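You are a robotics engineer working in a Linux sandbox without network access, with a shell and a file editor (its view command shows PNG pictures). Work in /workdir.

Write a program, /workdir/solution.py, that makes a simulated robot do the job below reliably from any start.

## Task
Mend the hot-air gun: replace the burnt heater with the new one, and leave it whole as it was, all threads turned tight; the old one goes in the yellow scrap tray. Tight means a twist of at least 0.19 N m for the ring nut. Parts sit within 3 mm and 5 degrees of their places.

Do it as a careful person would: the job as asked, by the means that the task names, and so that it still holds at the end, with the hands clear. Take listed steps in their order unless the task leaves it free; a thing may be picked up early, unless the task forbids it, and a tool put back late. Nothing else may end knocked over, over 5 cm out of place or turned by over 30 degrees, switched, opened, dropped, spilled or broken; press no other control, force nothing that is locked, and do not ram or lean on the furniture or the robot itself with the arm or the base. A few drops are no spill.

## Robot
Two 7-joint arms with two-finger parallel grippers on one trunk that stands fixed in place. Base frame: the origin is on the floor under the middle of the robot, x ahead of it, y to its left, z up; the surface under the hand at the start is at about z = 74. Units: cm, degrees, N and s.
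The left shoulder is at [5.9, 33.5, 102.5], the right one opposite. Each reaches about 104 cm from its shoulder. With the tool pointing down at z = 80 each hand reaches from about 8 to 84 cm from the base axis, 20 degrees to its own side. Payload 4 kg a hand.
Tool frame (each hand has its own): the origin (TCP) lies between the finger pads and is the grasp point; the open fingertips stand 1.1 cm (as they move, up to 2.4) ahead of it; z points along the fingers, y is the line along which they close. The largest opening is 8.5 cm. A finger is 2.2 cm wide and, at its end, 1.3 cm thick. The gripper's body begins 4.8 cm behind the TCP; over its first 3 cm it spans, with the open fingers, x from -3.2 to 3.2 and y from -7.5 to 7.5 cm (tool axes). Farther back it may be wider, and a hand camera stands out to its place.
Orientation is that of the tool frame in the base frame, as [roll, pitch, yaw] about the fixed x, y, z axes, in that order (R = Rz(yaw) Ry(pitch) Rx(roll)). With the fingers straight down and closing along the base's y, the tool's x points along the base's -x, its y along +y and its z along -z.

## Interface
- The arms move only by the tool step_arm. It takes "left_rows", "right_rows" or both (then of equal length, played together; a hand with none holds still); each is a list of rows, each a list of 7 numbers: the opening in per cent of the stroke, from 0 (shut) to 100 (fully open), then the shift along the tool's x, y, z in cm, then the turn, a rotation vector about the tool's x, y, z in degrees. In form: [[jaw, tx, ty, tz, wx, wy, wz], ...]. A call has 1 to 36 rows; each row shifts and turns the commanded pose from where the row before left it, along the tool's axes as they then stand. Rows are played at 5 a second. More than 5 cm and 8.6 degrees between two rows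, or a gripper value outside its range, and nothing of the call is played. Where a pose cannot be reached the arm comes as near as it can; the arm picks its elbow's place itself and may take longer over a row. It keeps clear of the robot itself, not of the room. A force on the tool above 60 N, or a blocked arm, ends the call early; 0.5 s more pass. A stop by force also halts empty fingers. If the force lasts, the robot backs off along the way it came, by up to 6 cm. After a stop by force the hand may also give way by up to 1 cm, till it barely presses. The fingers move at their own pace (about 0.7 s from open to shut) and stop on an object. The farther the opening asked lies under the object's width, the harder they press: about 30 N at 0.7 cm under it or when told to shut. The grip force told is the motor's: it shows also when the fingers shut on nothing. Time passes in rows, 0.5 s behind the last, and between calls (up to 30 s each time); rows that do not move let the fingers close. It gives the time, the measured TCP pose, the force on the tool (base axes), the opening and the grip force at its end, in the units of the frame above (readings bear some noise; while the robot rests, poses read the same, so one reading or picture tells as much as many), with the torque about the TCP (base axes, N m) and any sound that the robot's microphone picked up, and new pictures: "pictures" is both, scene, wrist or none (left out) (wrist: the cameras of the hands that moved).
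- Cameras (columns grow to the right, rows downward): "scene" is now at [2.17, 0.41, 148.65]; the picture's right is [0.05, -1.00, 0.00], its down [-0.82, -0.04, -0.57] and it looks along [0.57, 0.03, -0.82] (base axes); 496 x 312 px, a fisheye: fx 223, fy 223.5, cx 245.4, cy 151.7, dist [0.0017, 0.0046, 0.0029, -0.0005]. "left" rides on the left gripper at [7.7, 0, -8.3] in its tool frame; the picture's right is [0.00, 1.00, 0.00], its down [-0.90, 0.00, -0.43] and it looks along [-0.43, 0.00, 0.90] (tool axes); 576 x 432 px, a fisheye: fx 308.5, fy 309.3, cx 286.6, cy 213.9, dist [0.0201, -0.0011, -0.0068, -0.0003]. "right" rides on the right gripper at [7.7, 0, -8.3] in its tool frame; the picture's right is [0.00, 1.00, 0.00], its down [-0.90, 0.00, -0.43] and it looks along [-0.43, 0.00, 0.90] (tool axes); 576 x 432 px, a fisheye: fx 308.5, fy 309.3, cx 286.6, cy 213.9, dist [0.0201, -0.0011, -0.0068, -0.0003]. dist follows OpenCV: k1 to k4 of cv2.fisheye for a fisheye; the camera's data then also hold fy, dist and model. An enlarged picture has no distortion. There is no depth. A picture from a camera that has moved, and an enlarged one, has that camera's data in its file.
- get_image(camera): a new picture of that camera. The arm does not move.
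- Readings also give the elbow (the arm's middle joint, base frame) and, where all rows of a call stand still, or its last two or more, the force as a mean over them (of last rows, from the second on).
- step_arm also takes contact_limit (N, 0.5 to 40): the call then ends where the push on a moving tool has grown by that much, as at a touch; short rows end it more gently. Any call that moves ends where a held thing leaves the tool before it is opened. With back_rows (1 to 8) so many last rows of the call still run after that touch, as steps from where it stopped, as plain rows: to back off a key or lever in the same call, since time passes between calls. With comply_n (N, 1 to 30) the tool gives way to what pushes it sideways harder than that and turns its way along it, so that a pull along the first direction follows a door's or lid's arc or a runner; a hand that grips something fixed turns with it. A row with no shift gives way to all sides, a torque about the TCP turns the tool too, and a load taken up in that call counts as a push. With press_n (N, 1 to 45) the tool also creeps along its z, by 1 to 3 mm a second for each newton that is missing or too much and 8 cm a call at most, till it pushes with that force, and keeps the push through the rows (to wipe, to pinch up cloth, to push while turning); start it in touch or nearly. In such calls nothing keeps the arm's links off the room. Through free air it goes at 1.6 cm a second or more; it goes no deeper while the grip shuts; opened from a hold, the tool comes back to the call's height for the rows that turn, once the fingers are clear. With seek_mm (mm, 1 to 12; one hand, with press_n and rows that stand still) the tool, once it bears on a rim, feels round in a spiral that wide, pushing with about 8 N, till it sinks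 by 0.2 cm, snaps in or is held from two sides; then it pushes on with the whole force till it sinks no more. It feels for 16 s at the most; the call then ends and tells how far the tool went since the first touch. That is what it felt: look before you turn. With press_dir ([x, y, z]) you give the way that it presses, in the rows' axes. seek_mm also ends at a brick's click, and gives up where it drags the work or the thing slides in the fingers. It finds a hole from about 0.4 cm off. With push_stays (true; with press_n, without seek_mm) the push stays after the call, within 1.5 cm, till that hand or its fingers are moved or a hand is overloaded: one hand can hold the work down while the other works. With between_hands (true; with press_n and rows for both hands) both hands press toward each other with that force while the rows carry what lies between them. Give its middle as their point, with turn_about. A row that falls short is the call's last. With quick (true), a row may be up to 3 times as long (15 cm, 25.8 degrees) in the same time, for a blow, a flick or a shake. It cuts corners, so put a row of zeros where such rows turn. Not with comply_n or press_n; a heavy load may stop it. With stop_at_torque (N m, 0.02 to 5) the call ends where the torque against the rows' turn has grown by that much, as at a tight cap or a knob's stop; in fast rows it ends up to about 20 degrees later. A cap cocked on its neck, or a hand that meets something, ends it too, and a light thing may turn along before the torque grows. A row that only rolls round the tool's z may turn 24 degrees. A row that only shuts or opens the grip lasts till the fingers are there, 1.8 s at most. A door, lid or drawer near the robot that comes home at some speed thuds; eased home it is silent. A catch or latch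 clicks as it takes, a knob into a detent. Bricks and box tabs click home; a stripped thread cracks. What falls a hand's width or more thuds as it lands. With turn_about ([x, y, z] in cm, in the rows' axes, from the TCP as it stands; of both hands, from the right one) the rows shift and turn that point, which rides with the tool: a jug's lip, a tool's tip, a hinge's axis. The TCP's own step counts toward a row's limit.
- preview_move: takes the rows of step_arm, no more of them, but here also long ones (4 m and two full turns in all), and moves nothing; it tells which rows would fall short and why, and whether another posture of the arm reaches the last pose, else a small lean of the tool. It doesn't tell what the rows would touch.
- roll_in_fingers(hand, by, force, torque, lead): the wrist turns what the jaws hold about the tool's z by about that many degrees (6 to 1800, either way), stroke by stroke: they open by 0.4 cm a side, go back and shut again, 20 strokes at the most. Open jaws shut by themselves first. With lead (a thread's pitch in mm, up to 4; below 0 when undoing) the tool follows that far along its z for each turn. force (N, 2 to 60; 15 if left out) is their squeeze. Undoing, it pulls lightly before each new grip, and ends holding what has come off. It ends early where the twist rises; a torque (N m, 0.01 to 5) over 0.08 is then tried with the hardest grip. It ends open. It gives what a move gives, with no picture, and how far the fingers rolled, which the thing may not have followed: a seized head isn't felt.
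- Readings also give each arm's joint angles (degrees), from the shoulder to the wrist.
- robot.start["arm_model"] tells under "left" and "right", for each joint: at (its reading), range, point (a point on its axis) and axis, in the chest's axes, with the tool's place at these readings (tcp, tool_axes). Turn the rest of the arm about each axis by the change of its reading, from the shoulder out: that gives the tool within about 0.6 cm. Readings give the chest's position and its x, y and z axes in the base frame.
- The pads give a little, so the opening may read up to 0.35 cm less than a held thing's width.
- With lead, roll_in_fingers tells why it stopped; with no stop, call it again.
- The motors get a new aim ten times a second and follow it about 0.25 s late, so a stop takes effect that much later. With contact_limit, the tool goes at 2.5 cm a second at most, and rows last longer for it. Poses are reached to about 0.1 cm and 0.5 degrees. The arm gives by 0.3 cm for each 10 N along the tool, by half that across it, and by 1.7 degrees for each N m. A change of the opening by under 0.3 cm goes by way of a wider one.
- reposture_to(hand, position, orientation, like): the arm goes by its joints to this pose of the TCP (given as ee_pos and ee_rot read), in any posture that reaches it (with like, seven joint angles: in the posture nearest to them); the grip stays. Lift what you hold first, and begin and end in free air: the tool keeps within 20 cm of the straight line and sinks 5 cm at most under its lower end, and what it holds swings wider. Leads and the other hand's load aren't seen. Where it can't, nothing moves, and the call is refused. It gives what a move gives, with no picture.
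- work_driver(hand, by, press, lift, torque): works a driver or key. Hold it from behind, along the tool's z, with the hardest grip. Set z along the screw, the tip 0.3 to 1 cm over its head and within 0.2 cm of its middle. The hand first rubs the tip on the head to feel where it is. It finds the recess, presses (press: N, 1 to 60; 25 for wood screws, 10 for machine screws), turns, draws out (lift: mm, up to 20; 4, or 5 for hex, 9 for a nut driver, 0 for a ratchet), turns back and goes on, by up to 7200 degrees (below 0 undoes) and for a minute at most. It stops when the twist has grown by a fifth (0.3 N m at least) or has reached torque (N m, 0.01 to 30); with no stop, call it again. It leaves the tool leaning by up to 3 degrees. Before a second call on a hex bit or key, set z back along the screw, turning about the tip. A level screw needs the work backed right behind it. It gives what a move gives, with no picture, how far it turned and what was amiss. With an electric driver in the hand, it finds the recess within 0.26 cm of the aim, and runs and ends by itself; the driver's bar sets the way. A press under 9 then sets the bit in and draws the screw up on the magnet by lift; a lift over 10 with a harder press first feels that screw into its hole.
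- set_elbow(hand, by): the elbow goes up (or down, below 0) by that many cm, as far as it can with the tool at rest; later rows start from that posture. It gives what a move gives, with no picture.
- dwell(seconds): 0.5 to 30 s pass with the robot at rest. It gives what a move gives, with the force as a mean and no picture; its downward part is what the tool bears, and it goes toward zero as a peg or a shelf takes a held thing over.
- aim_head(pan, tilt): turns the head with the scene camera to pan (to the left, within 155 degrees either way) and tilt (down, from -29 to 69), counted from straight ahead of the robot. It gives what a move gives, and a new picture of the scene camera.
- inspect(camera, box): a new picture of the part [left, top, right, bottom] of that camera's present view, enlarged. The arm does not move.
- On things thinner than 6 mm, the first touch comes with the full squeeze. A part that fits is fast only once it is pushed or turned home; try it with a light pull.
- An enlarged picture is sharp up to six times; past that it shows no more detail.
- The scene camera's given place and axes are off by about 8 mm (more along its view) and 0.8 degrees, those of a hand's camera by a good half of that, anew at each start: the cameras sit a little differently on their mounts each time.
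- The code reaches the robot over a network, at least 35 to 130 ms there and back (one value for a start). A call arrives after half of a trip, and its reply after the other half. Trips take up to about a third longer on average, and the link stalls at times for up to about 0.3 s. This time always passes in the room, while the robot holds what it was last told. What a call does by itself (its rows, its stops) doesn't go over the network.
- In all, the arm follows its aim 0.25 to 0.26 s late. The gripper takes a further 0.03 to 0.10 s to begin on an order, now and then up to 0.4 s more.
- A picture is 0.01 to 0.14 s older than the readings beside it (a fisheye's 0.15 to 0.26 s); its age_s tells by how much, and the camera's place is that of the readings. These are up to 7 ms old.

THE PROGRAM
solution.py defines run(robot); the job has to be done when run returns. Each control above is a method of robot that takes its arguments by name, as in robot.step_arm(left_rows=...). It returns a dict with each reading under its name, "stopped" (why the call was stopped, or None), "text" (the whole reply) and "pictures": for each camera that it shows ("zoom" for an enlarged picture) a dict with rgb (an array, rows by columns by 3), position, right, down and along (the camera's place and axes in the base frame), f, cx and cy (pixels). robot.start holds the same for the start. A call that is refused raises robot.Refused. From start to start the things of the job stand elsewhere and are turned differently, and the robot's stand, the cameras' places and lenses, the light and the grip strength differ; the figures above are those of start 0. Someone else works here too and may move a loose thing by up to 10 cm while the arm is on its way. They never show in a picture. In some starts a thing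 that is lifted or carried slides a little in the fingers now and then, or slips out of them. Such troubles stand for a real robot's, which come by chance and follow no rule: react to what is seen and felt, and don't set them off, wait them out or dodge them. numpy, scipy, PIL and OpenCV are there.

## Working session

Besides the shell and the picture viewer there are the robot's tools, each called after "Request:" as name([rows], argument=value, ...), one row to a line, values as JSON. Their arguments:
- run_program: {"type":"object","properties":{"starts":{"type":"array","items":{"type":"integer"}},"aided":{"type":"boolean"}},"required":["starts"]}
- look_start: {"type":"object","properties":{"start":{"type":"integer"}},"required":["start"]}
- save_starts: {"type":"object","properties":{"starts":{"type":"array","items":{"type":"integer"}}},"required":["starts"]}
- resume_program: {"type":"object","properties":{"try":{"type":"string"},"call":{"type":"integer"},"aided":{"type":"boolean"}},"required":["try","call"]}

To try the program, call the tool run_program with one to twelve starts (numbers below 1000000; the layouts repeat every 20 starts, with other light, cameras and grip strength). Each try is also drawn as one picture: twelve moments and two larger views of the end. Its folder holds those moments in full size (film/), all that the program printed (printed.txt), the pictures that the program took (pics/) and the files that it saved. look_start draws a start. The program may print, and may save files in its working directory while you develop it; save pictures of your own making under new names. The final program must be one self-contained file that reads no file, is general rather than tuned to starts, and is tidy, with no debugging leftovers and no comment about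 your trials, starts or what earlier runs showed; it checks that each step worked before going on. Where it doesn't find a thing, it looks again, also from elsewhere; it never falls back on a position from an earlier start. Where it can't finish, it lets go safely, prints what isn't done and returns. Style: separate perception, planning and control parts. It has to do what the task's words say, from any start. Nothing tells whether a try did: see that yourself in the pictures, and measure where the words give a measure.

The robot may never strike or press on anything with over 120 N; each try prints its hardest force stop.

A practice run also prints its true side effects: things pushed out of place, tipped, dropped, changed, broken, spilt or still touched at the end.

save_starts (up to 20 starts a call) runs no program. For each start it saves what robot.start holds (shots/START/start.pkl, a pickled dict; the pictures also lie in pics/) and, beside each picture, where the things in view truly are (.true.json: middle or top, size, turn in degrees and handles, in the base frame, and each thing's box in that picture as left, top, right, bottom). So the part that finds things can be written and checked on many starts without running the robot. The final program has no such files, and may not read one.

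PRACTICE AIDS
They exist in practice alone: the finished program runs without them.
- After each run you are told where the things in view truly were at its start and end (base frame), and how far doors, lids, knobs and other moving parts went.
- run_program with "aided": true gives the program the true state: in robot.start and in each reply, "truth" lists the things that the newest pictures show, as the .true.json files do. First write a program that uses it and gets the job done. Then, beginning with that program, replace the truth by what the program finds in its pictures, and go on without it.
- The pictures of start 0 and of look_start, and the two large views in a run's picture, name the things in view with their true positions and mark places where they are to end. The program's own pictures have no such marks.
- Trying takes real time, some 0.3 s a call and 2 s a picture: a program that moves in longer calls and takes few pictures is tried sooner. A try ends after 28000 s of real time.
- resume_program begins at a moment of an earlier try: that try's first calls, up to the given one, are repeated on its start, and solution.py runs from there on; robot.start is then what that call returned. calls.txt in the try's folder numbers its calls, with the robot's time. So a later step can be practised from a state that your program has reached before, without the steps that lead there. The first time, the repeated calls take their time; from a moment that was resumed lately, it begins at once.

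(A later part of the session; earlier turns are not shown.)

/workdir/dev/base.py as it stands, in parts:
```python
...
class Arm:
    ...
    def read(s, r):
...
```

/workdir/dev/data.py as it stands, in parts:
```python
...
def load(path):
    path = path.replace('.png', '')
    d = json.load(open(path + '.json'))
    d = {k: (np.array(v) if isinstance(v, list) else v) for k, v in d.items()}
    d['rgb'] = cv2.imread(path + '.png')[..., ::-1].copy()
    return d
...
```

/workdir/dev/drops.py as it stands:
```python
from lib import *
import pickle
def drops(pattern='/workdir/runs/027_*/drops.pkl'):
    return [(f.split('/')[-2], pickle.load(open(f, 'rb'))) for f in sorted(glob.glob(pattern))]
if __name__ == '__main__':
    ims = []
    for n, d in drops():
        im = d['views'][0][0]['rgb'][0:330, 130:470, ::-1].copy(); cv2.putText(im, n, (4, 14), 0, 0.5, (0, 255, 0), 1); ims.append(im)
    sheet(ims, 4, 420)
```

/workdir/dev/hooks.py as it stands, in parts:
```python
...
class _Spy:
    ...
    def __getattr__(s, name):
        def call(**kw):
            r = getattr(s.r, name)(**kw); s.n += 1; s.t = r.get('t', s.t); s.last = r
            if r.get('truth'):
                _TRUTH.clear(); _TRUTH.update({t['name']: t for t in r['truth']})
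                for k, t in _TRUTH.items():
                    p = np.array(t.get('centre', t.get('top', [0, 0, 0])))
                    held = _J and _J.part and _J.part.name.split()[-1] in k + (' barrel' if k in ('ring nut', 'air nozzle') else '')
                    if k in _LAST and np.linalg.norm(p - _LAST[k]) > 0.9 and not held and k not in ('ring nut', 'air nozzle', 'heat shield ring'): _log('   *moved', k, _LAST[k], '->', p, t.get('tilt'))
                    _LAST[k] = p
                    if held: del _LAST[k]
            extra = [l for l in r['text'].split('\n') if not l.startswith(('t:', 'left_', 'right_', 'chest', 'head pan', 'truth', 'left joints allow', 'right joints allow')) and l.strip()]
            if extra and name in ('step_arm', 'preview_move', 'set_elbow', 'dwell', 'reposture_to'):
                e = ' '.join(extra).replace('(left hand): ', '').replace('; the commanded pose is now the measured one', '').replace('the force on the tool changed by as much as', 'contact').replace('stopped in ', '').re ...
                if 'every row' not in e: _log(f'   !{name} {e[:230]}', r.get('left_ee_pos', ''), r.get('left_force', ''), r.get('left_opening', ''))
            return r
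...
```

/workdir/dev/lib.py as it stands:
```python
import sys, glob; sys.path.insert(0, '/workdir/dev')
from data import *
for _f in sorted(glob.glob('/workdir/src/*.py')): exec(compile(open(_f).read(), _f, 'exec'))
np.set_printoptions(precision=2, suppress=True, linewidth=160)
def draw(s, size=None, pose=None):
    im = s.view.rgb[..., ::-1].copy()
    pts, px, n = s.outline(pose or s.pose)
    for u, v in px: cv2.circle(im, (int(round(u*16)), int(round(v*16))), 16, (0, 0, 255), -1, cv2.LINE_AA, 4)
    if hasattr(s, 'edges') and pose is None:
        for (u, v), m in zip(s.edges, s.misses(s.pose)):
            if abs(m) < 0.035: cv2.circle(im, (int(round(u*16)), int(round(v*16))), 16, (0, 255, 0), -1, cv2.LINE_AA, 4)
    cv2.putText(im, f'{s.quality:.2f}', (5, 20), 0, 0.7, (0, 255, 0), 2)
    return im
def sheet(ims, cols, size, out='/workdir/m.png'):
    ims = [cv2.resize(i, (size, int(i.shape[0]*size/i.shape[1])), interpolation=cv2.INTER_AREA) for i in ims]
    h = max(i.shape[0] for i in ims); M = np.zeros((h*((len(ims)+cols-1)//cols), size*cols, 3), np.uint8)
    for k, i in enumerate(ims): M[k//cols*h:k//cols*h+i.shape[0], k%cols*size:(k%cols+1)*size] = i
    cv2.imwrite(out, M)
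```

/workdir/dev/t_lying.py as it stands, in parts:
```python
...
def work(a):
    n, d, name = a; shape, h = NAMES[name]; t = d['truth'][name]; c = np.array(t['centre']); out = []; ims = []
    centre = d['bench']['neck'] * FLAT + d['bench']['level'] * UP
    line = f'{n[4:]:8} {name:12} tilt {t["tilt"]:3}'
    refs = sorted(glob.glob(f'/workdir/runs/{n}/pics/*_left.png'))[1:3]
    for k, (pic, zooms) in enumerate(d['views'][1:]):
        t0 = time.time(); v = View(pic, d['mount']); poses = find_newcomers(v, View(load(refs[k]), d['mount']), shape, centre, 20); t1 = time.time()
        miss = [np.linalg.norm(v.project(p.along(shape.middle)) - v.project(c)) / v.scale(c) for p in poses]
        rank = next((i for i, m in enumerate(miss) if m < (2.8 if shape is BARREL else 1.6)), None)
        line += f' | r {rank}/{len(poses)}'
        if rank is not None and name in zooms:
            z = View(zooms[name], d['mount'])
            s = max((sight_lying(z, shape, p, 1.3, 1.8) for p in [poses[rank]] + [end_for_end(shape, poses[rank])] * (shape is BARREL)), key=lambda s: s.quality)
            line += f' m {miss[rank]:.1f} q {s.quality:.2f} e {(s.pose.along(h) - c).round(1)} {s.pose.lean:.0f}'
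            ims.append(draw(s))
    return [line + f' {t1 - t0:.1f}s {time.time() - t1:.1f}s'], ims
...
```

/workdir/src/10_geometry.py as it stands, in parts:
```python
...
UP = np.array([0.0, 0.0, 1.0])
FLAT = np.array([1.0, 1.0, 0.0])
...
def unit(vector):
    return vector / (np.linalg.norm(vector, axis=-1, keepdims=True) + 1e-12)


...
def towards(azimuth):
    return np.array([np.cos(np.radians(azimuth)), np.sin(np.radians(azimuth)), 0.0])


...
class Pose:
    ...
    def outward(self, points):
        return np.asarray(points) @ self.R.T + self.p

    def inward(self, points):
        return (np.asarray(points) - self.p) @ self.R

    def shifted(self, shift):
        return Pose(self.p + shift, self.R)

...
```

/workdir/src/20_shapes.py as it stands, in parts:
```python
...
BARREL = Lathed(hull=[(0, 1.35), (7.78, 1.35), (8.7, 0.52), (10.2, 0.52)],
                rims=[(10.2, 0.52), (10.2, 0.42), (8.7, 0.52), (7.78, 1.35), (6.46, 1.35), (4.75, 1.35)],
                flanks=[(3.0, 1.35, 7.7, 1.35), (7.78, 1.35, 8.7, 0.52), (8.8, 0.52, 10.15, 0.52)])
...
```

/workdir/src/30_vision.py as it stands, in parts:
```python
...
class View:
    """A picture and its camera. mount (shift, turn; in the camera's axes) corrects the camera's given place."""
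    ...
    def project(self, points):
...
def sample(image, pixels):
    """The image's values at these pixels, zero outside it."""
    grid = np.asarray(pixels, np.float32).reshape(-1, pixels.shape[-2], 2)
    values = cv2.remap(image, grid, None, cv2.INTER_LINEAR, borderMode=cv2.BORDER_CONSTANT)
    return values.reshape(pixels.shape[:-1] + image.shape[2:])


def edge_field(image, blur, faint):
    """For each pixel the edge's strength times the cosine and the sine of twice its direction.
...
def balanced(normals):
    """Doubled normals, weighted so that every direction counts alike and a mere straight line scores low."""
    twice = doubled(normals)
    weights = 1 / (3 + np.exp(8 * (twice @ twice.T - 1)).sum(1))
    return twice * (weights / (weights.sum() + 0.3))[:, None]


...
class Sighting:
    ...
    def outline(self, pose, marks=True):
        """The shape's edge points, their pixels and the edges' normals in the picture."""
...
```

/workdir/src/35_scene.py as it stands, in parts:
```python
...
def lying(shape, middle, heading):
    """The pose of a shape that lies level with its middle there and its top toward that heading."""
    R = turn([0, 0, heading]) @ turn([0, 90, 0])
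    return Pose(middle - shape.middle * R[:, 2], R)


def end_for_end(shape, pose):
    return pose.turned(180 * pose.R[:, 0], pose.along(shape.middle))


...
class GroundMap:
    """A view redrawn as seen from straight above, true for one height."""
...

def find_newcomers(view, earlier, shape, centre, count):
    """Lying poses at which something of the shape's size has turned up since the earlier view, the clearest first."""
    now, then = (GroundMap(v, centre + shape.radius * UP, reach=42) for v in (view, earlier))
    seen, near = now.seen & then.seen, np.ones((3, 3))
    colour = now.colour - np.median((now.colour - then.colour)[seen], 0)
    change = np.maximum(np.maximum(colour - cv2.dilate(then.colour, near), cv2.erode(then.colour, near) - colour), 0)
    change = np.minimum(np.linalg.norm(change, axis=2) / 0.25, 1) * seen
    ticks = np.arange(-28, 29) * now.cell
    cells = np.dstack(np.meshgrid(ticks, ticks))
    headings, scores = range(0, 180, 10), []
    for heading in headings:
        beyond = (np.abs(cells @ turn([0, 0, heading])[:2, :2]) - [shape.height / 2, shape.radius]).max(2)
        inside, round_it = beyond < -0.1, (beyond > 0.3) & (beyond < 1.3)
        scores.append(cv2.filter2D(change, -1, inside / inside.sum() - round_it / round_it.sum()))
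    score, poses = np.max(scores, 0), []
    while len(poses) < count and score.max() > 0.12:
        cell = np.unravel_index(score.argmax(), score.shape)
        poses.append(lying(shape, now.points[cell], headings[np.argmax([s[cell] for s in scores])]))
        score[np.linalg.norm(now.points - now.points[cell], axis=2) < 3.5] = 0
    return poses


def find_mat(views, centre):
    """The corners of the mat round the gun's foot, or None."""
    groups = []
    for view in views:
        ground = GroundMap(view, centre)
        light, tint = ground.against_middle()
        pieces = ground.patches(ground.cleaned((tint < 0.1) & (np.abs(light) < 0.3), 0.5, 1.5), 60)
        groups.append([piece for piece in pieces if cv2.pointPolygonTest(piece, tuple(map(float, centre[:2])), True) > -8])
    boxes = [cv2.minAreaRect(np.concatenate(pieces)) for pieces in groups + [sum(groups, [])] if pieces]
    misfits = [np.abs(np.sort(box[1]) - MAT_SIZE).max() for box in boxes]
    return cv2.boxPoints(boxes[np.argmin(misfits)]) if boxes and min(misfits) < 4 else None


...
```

View /workdir/m.png

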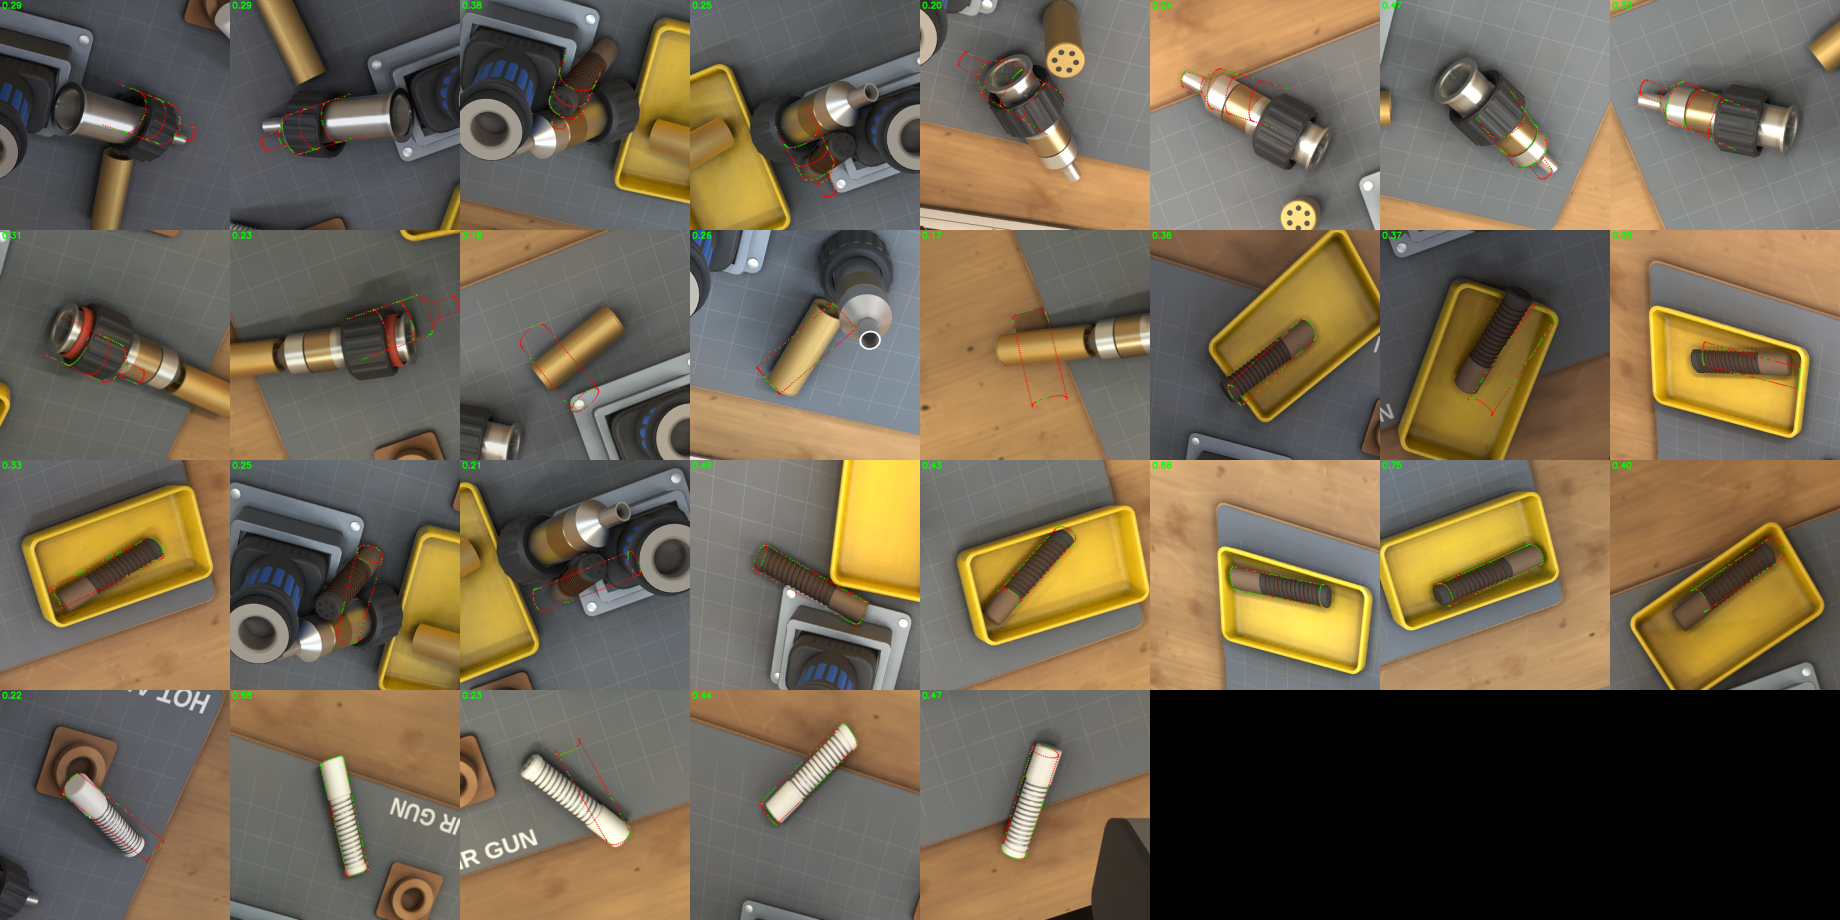

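```bash
cd /workdir/dev; ls ../runs/027_start1/pics/*_left.png; cat > t_bars.py <<'E'
from drops import *
ims = []
for n, d in drops()[1:2]:
    centre = d['bench']['neck'] * FLAT + d['bench']['level'] * UP
    refs = sorted(glob.glob(f'/workdir/runs/{n}/pics/*_left.png'))[1:3]
    for k, (pic, _) in enumerate(d['views'][1:]):
        now, then = (GroundMap(View(p, d['mount']), centre + UP, reach=42) for p in (pic, load(refs[k])))
        for g in (now, then): ims.append(np.uint8(np.clip(np.exp(g.colour) - 12, 0, 255))[..., ::-1].copy())
        seen, near = now.seen & then.seen, np.ones((3, 3))
        colour = now.colour - np.median((now.colour - then.colour)[seen], 0)
        change = np.maximum(np.maximum(colour - cv2.dilate(then.colour, near), cv2.erode(then.colour, near) - colour), 0)
        change = np.minimum(np.linalg.norm(change, axis=2) / 0.25, 1) * seen
        ims.append(np.dstack([np.uint8(change * 255)] * 3))
sheet(ims, 3, 480)
E
python3 t_bars.py
```

```text
../runs/027_start1/pics/000_left.png
../runs/027_start1/pics/008_left.png
../runs/027_start1/pics/014_left.png
../runs/027_start1/pics/175_left.png
../runs/027_start1/pics/181_left.png
../runs/027_start1/pics/187_left.png
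```

View /workdir/m.png

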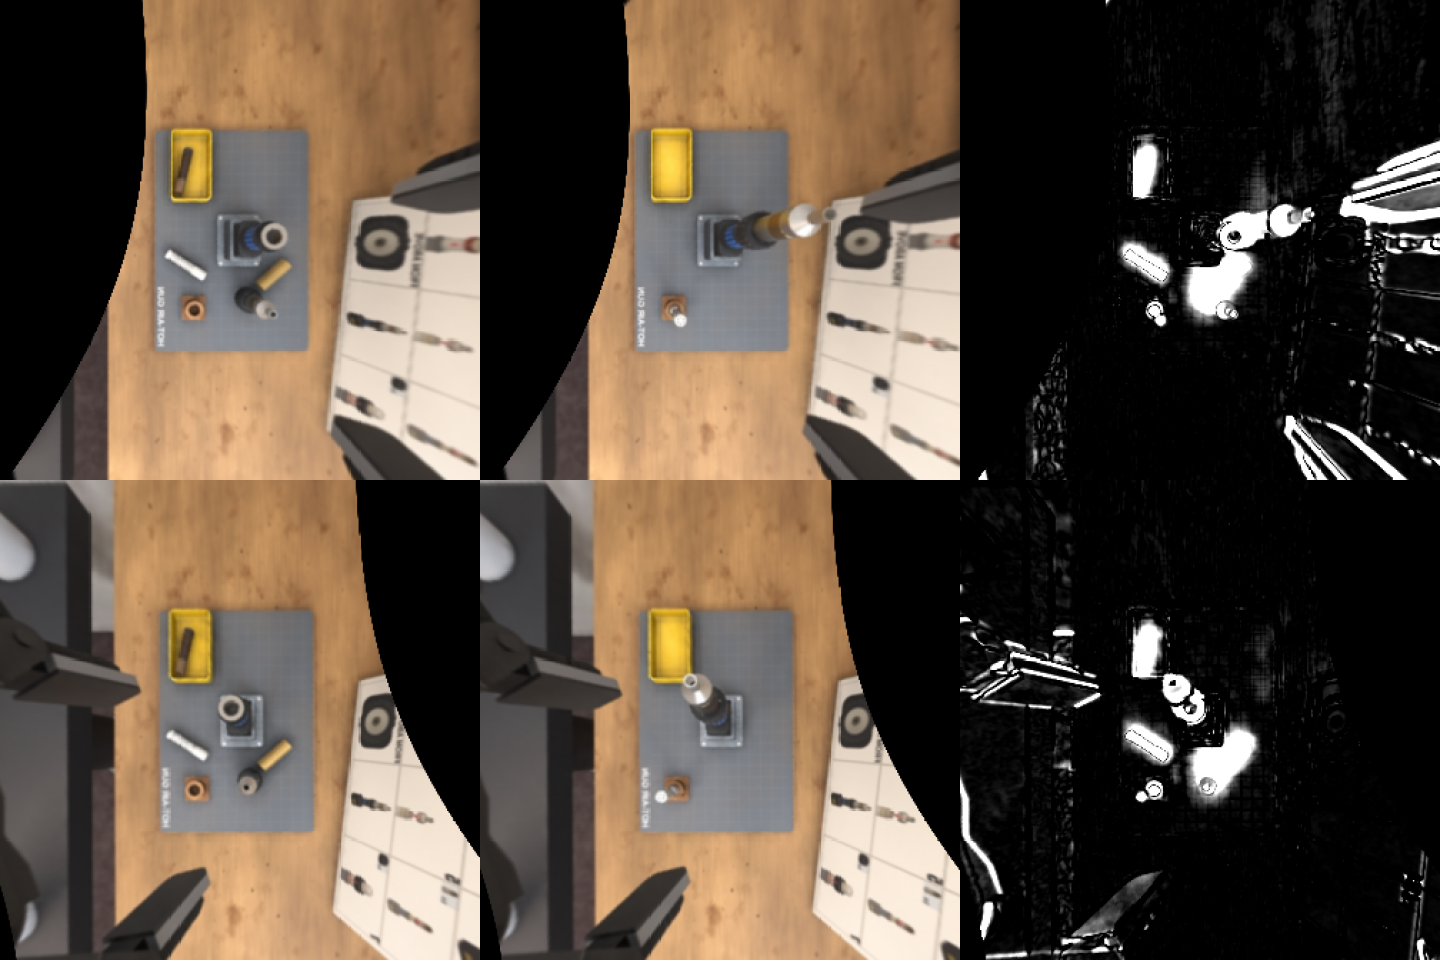

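```bash
cd /workdir; python3 - <<'E'
p='src/35_scene.py'; s=open(p).read()
a=s.index('def find_newcomers('); b=s.index('def find_mat(')
s=s[:a]+'''def find_newcomers(view, earlier, shape, centre, count):
    """Lying poses at which the shape's outline has turned up since the earlier view, the clearest first."""
    now, then = (GroundMap(v, centre + shape.radius * UP, reach=42) for v in (view, earlier))
    seen, near = now.seen & then.seen, np.ones((3, 3))
    colour = now.colour - np.median((now.colour - then.colour)[seen], 0)
    change = np.maximum(np.maximum(colour - cv2.dilate(then.colour, near), cv2.erode(then.colour, near) - colour), 0)
    change = np.minimum(np.linalg.norm(change, axis=2) / 0.15, 1) * seen
    field = edge_field(now.colour, 0.8, 0.12) * cv2.dilate(change, near)[..., None]
    starts, scores = [lying(shape, np.zeros(3), heading) for heading in range(0, 360, 8)], []
    for start in starts:
        points, tangents = shape.outline(start.inward(100 * UP), marks=False)
        columns, rows = np.rint(start.outward(points)[:, :2].T / now.cell).astype(int) + 24
        kernel = np.zeros((49, 49, 2))
        np.add.at(kernel, (rows, columns), -balanced(unit((tangents @ start.R.T)[:, :2])))
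        scores.append(sum(cv2.filter2D(field[..., k], -1, kernel[..., k]) for k in (0, 1)))
    score, poses = np.max(scores, 0), []
    for _ in range(count):
        cell = np.unravel_index(score.argmax(), score.shape)
        poses.append(starts[np.argmax([s[cell] for s in scores])].shifted(now.points[cell]))
        score[np.linalg.norm(now.points - now.points[cell], axis=2) < 2.5] = 0
    return poses


'''+s[b:]
open(p,'w').write(s)
p='dev/t_lying.py'; s=open(p).read()
s=s.replace("/{len(poses)}","").replace("(2.8 if shape is BARREL else 1.6)","2.0")
s=s.replace(" + [end_for_end(shape, poses[rank])] * (shape is BARREL)","")
open(p,'w').write(s)
E
cd dev; OMP_NUM_THREADS=1 python3 t_lying.py
```

```text
start0   steel barrel tilt 121 | r 0 m 1.2 q 0.17 e [ 3.5  0.6 -0.2] 112 | r 1 m 1.2 q 0.26 e [ 0.2  0.3 -1.4] 114 1.9s 1.7s
start18  steel barrel tilt  36 | r None | r 4 m 0.4 q 0.37 e [ 0.   1.  -5.7] 61 2.0s 1.7s
start2   steel barrel tilt  99 | r 13 m 1.2 q 0.28 e [ 0.  -0.7  0.8] 100 | r None 2.0s 0.0s
start3   steel barrel tilt 101 | r 16 m 0.7 q 0.18 e [-0.9  0.6 -1.8] 112 | r 12 m 1.4 q 0.52 e [ 0.  -0.2  0.8] 102 2.0s 2.0s
start5   steel barrel tilt  99 | r 7 m 1.3 q 0.68 e [-0.1  0.3 -0.3] 99 | r 4 m 1.1 q 0.29 e [0.8 1.5 1.8] 115 1.9s 2.2s
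start0   mica hood    tilt  90 | r 1 m 0.3 q 0.89 e [-0.   0.   0.1] 91 | r 0 m 0.3 q 0.53 e [-0.3 -0.   1.4] 100 1.8s 1.1s
start1   mica hood    tilt  90 | r 0 m 0.1 q 0.86 e [-0.1  0.  -0. ] 93 | r 0 m 0.2 q 0.88 e [ 0.1 -0.1  0.1] 90 1.9s 1.2s
start18  mica hood    tilt  65 | r None | r 2 m 1.2 q 0.26 e [-0.8 -0.9 -2.3] 110 2.0s 1.3s
start3   mica hood    tilt  90 | r 2 m 0.6 q 0.39 e [-1.1 -0.2  0.3] 64 | r 0 m 0.3 q 0.76 e [-0.  -0.1  0.1] 99 1.7s 1.2s
start4   mica hood    tilt  90 | r 0 m 0.4 q 0.89 e [-0.1  0.  -0. ] 91 | r 0 m 0.2 q 0.74 e [-0.4 -0.3  1.2] 81 2.0s 1.2s
start5   mica hood    tilt  99 | r 2 m 0.4 q 0.68 e [-1.2 -1.4  2.4] 96 | r 0 m 0.3 q 0.94 e [ 0.2 -0.1 -0.3] 82 1.8s 0.8s
start0   burnt heater tilt  72 | r 1 m 0.1 q 0.48 e [-0.1  0.1 -2.5] 65 | r 1 m 0.4 q 0.65 e [-0.3 -0.  -0.5] 105 2.1s 1.2s
start1   burnt heater tilt  90 | r 2 m 0.1 q 0.50 e [ 0.2 -1.5 -1.5] 67 | r 1 m 0.2 q 0.61 e [-0.  -0.1 -0.1] 88 1.8s 1.3s
start18  burnt heater tilt  21 | r 8 m 1.2 q 0.30 e [ 2.   0.4 -3. ] 101 | r 0 m 0.1 q 0.33 e [-0.2  0.  -1.7] 107 2.0s 1.2s
start2   burnt heater tilt  96 | r 2 m 0.2 q 0.54 e [-0.2  0.1  0.8] 83 | r 2 m 0.4 q 0.54 e [0.1 0.1 0.5] 99 1.6s 1.1s
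start3   burnt heater tilt  90 | r 0 m 0.2 q 0.50 e [ 0.3 -1.  -1. ] 64 | r 1 m 0.3 q 0.38 e [-0.2 -0.1 -0.3] 86 1.3s 0.9s
start4   burnt heater tilt  90 | r 1 m 0.3 q 0.41 e [0.2 0.2 1.2] 104 | r 1 m 1.0 q 0.65 e [0.5 0.2 1.4] 102 1.3s 1.0s
start5   burnt heater tilt  90 | r 7 m 0.4 q 0.52 e [-0.8  0.   1.1] 83 | r 10 m 0.2 q 0.56 e [-0.3 -0.   1.8] 114 1.2s 0.8s
start7   burnt heater tilt  90 | r 1 m 0.1 q 0.49 e [0.  0.1 0.1] 90 | r 3 m 0.9 q 0.47 e [ 1.  -1.2 -1.7] 65 1.2s 1.2s
start0   new heater   tilt 110 | r 2 m 0.2 q 0.59 e [ 0.4  0.6 -1.7] 106 | r 0 m 0.3 q 0.54 e [-0.  -0.5  1.2] 76 2.0s 1.1s
start1   new heater   tilt  90 | r 1 m 0.4 q 0.46 e [-0.4  0.   3. ] 63 | r 2 m 0.2 q 0.43 e [0.6 0.  1.6] 87 1.8s 1.2s
start18  new heater   tilt  90 | r None | r None 1.2s 0.0s
start2   new heater   tilt 112 | r 0 m 0.0 q 0.61 e [ 0.3  0.4 -2. ] 75 | r 8 m 0.5 q 0.56 e [0.  0.1 0.4] 109 1.3s 0.8s
start5   new heater   tilt  90 | r 0 m 0.2 q 0.37 e [-0.1 -0.1  1.8] 105 | r 0 m 0.2 q 0.56 e [-0.2 -0.1 -0.4] 97 1.4s 1.3s
start7   new heater   tilt  90 | r 0 m 0.1 q 0.32 e [ 0.2 -0.4 -1.3] 70 | r 0 m 0.3 q 0.54 e [0.5 0.1 1.1] 86 1.2s 1.1s
```

View /workdir/m.png

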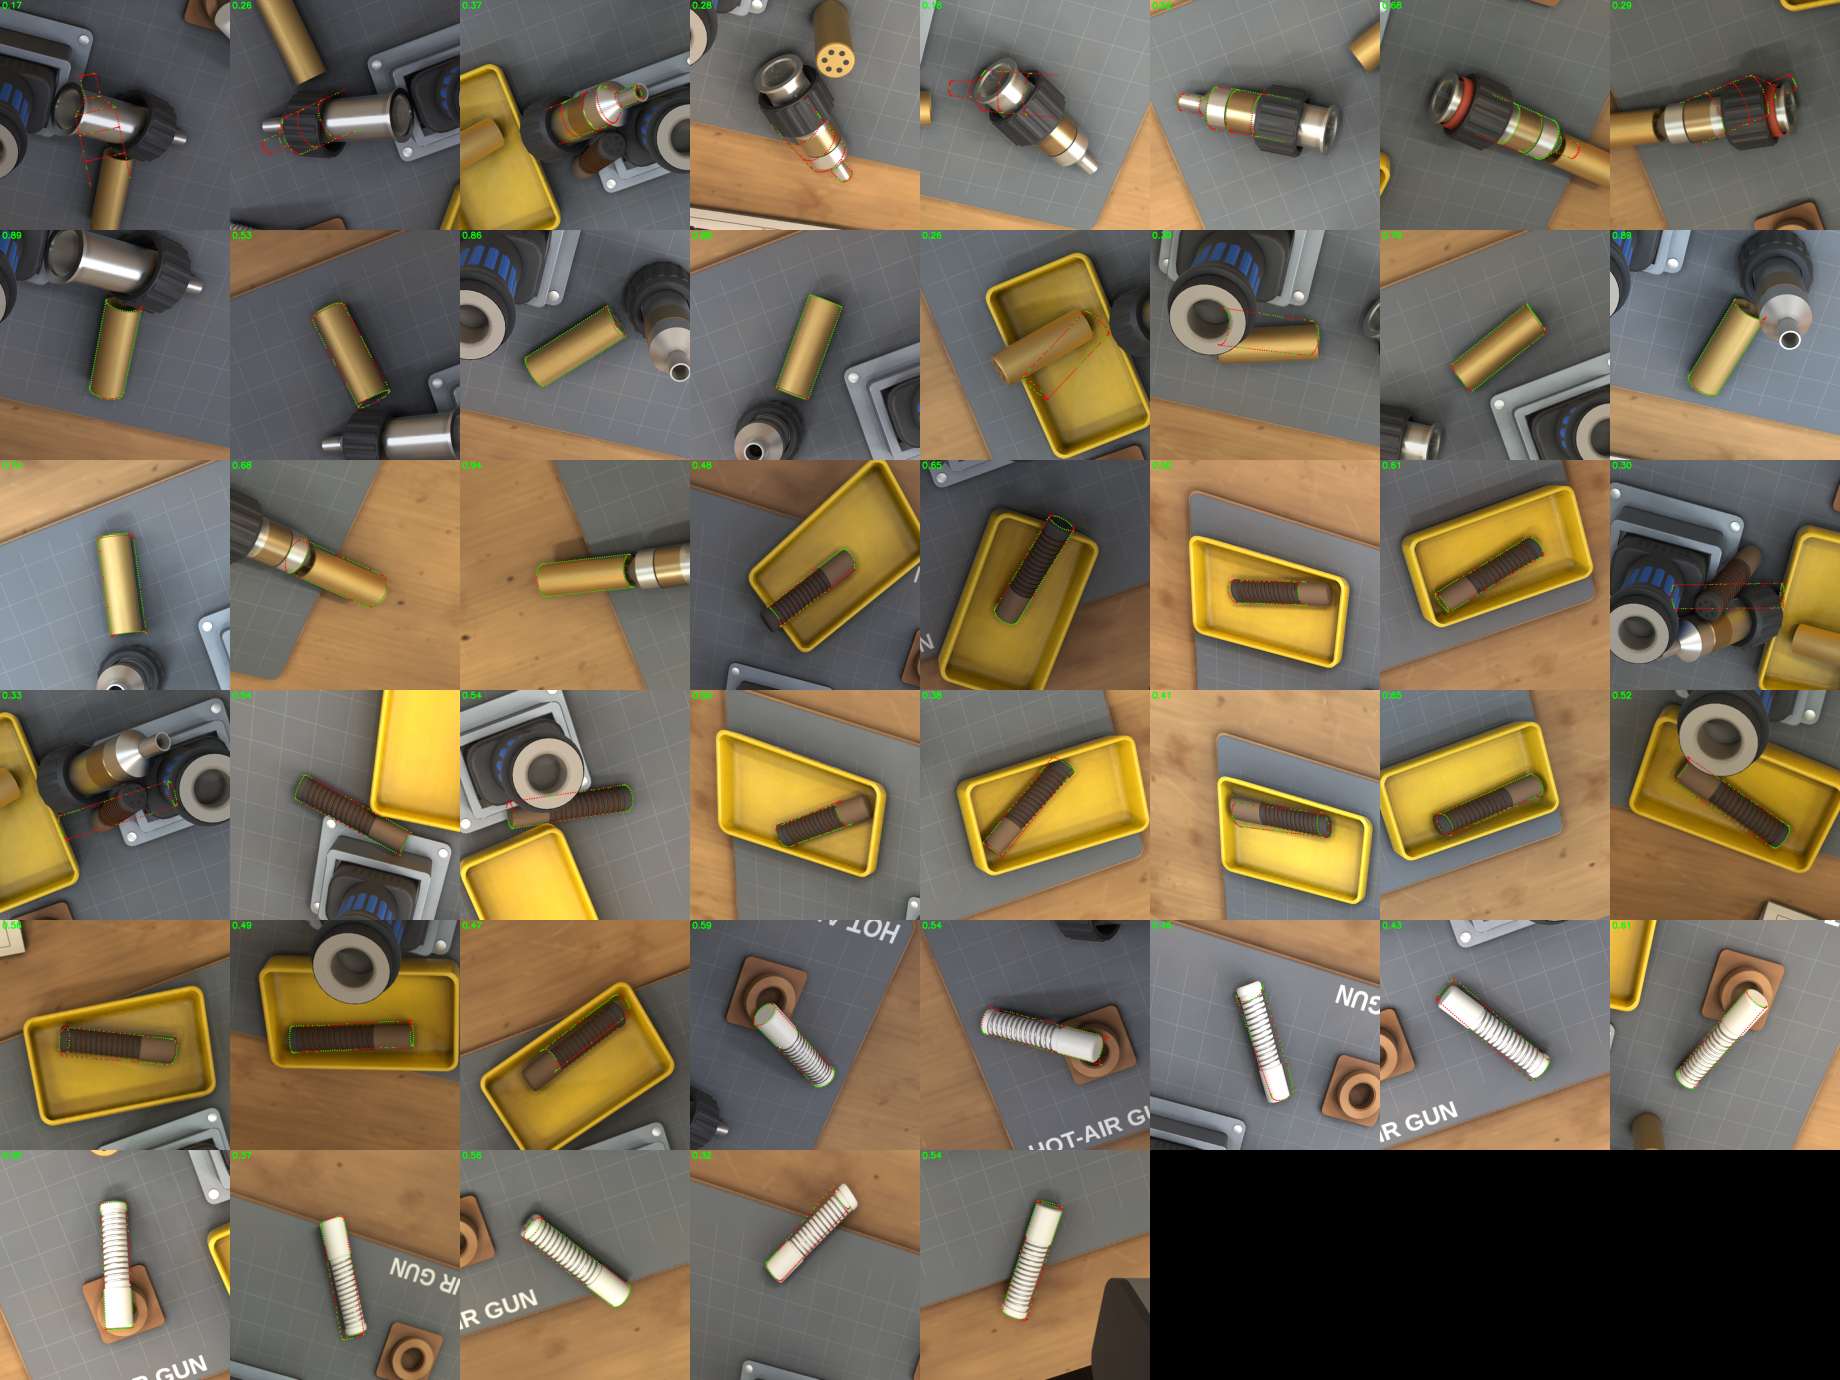

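```bash
cd /workdir/dev; cat > t_prof.py <<'E'
from drops import *
D = dict(drops()); ims = []
def strip(n, name, k, h, tilt_sign=1):
    d = D[n]; t = d['truth'][name]; z = View(d['views'][k][1][name], d['mount']); c = np.array(t['centre'])
    best = None
    if name == 'steel barrel':
        axis = unit(np.array(d['truth']['air nozzle']['centre']) - c)
    else:
        wide = View(d['views'][k][0], d['mount'])
        axis = towards(tilt_sign)
    ray = unit(z.eye.p - c); side = unit(np.cross(axis, ray))
    hs, rs = np.arange(-1, 11.5, 0.0125), np.arange(-2.6, 2.6, 0.0125)
    pts = c + (hs[None, :, None] - h) * axis + rs[:, None, None] * side
    im = sample(z.rgb, z.project(pts))[..., ::-1].copy()
    for x in range(0, 12): cv2.line(im, (80 + 80 * x, 0), (80 + 80 * x, 20), (0, 255, 0), 1); cv2.putText(im, str(x), (83 + 80 * x, 18), 0, 0.5, (0, 255, 0), 1)
    for r in (-2, -1, 0, 1, 2): cv2.line(im, (0, 208 + 80 * r), (40, 208 + 80 * r), (0, 255, 0), 1)
    ims.append(im)
for n, k in (('027_start1', 2), ('027_start5', 0), ('027_start7', 2)):
    print(D[n]['truth']['new heater'])
strip('027_start1', 'new heater', 2, 3.9, -58 - 90); strip('027_start7', 'new heater', 2, 3.9, -125 - 90)
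strip('027_start3', 'steel barrel', 2, 3.85); strip('027_start2', 'steel barrel', 1, 3.85)
sheet(ims, 2, 900)
E
python3 t_prof.py
```

```text
{'name': 'new heater', 'centre': [38.9, 1.8, 75.8], 'size': [1.7, 1.7, 7.8], 'yaw': -58.0, 'tilt': 90, 'foot_top_z': [74.6, 76.9]}
{'name': 'new heater', 'centre': [41.4, -2.4, 75.7], 'size': [1.7, 1.7, 7.8], 'yaw': 121.0, 'tilt': 90, 'foot_top_z': [74.7, 76.8]}
{'name': 'new heater', 'centre': [34.5, 1.5, 75.7], 'size': [1.7, 1.7, 7.8], 'yaw': -125.0, 'tilt': 90, 'foot_top_z': [74.7, 76.8]}
```

View /workdir/m.png

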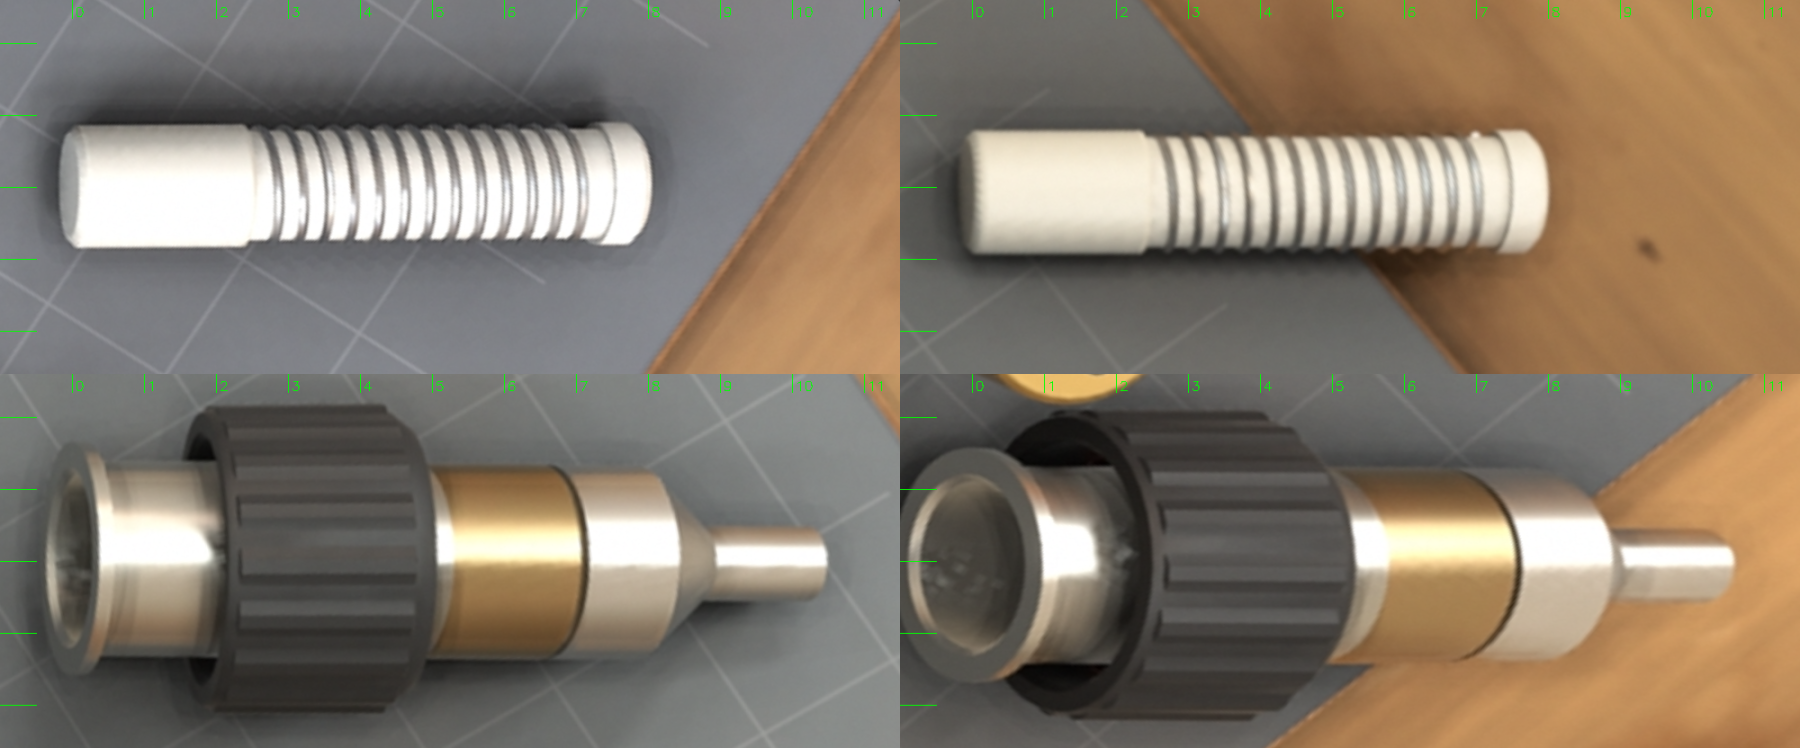

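```bash
cd /workdir; ls; wc -l src/*.py; cat build.sh; ls runs | tail -20
```

```text
__pycache__
build.sh
dev
keep
m.png
m2.png
pics
runs
shots
solution.py
src
src_v1
src_v2
src_v3
start0
   96 src/10_geometry.py
  104 src/20_shapes.py
  249 src/30_vision.py
  209 src/35_scene.py
  338 src/40_planning.py
  144 src/50_control.py
  474 src/60_job.py
 1614 total
#!/bin/bash
cd /workdir; if [ "$1" = dev ]; then cat src/*.py dev/hooks.py > solution.py; else cat src/*.py > solution.py; fi; python3 -m py_compile solution.py
026_start63
026_start64
026_start65
026_start66
026_start67
026_start68
026_start69
026_start70
026_start71
026_start72
027_start0
027_start1
027_start13
027_start18
027_start2
027_start3
027_start4
027_start5
027_start7
027_start8
```

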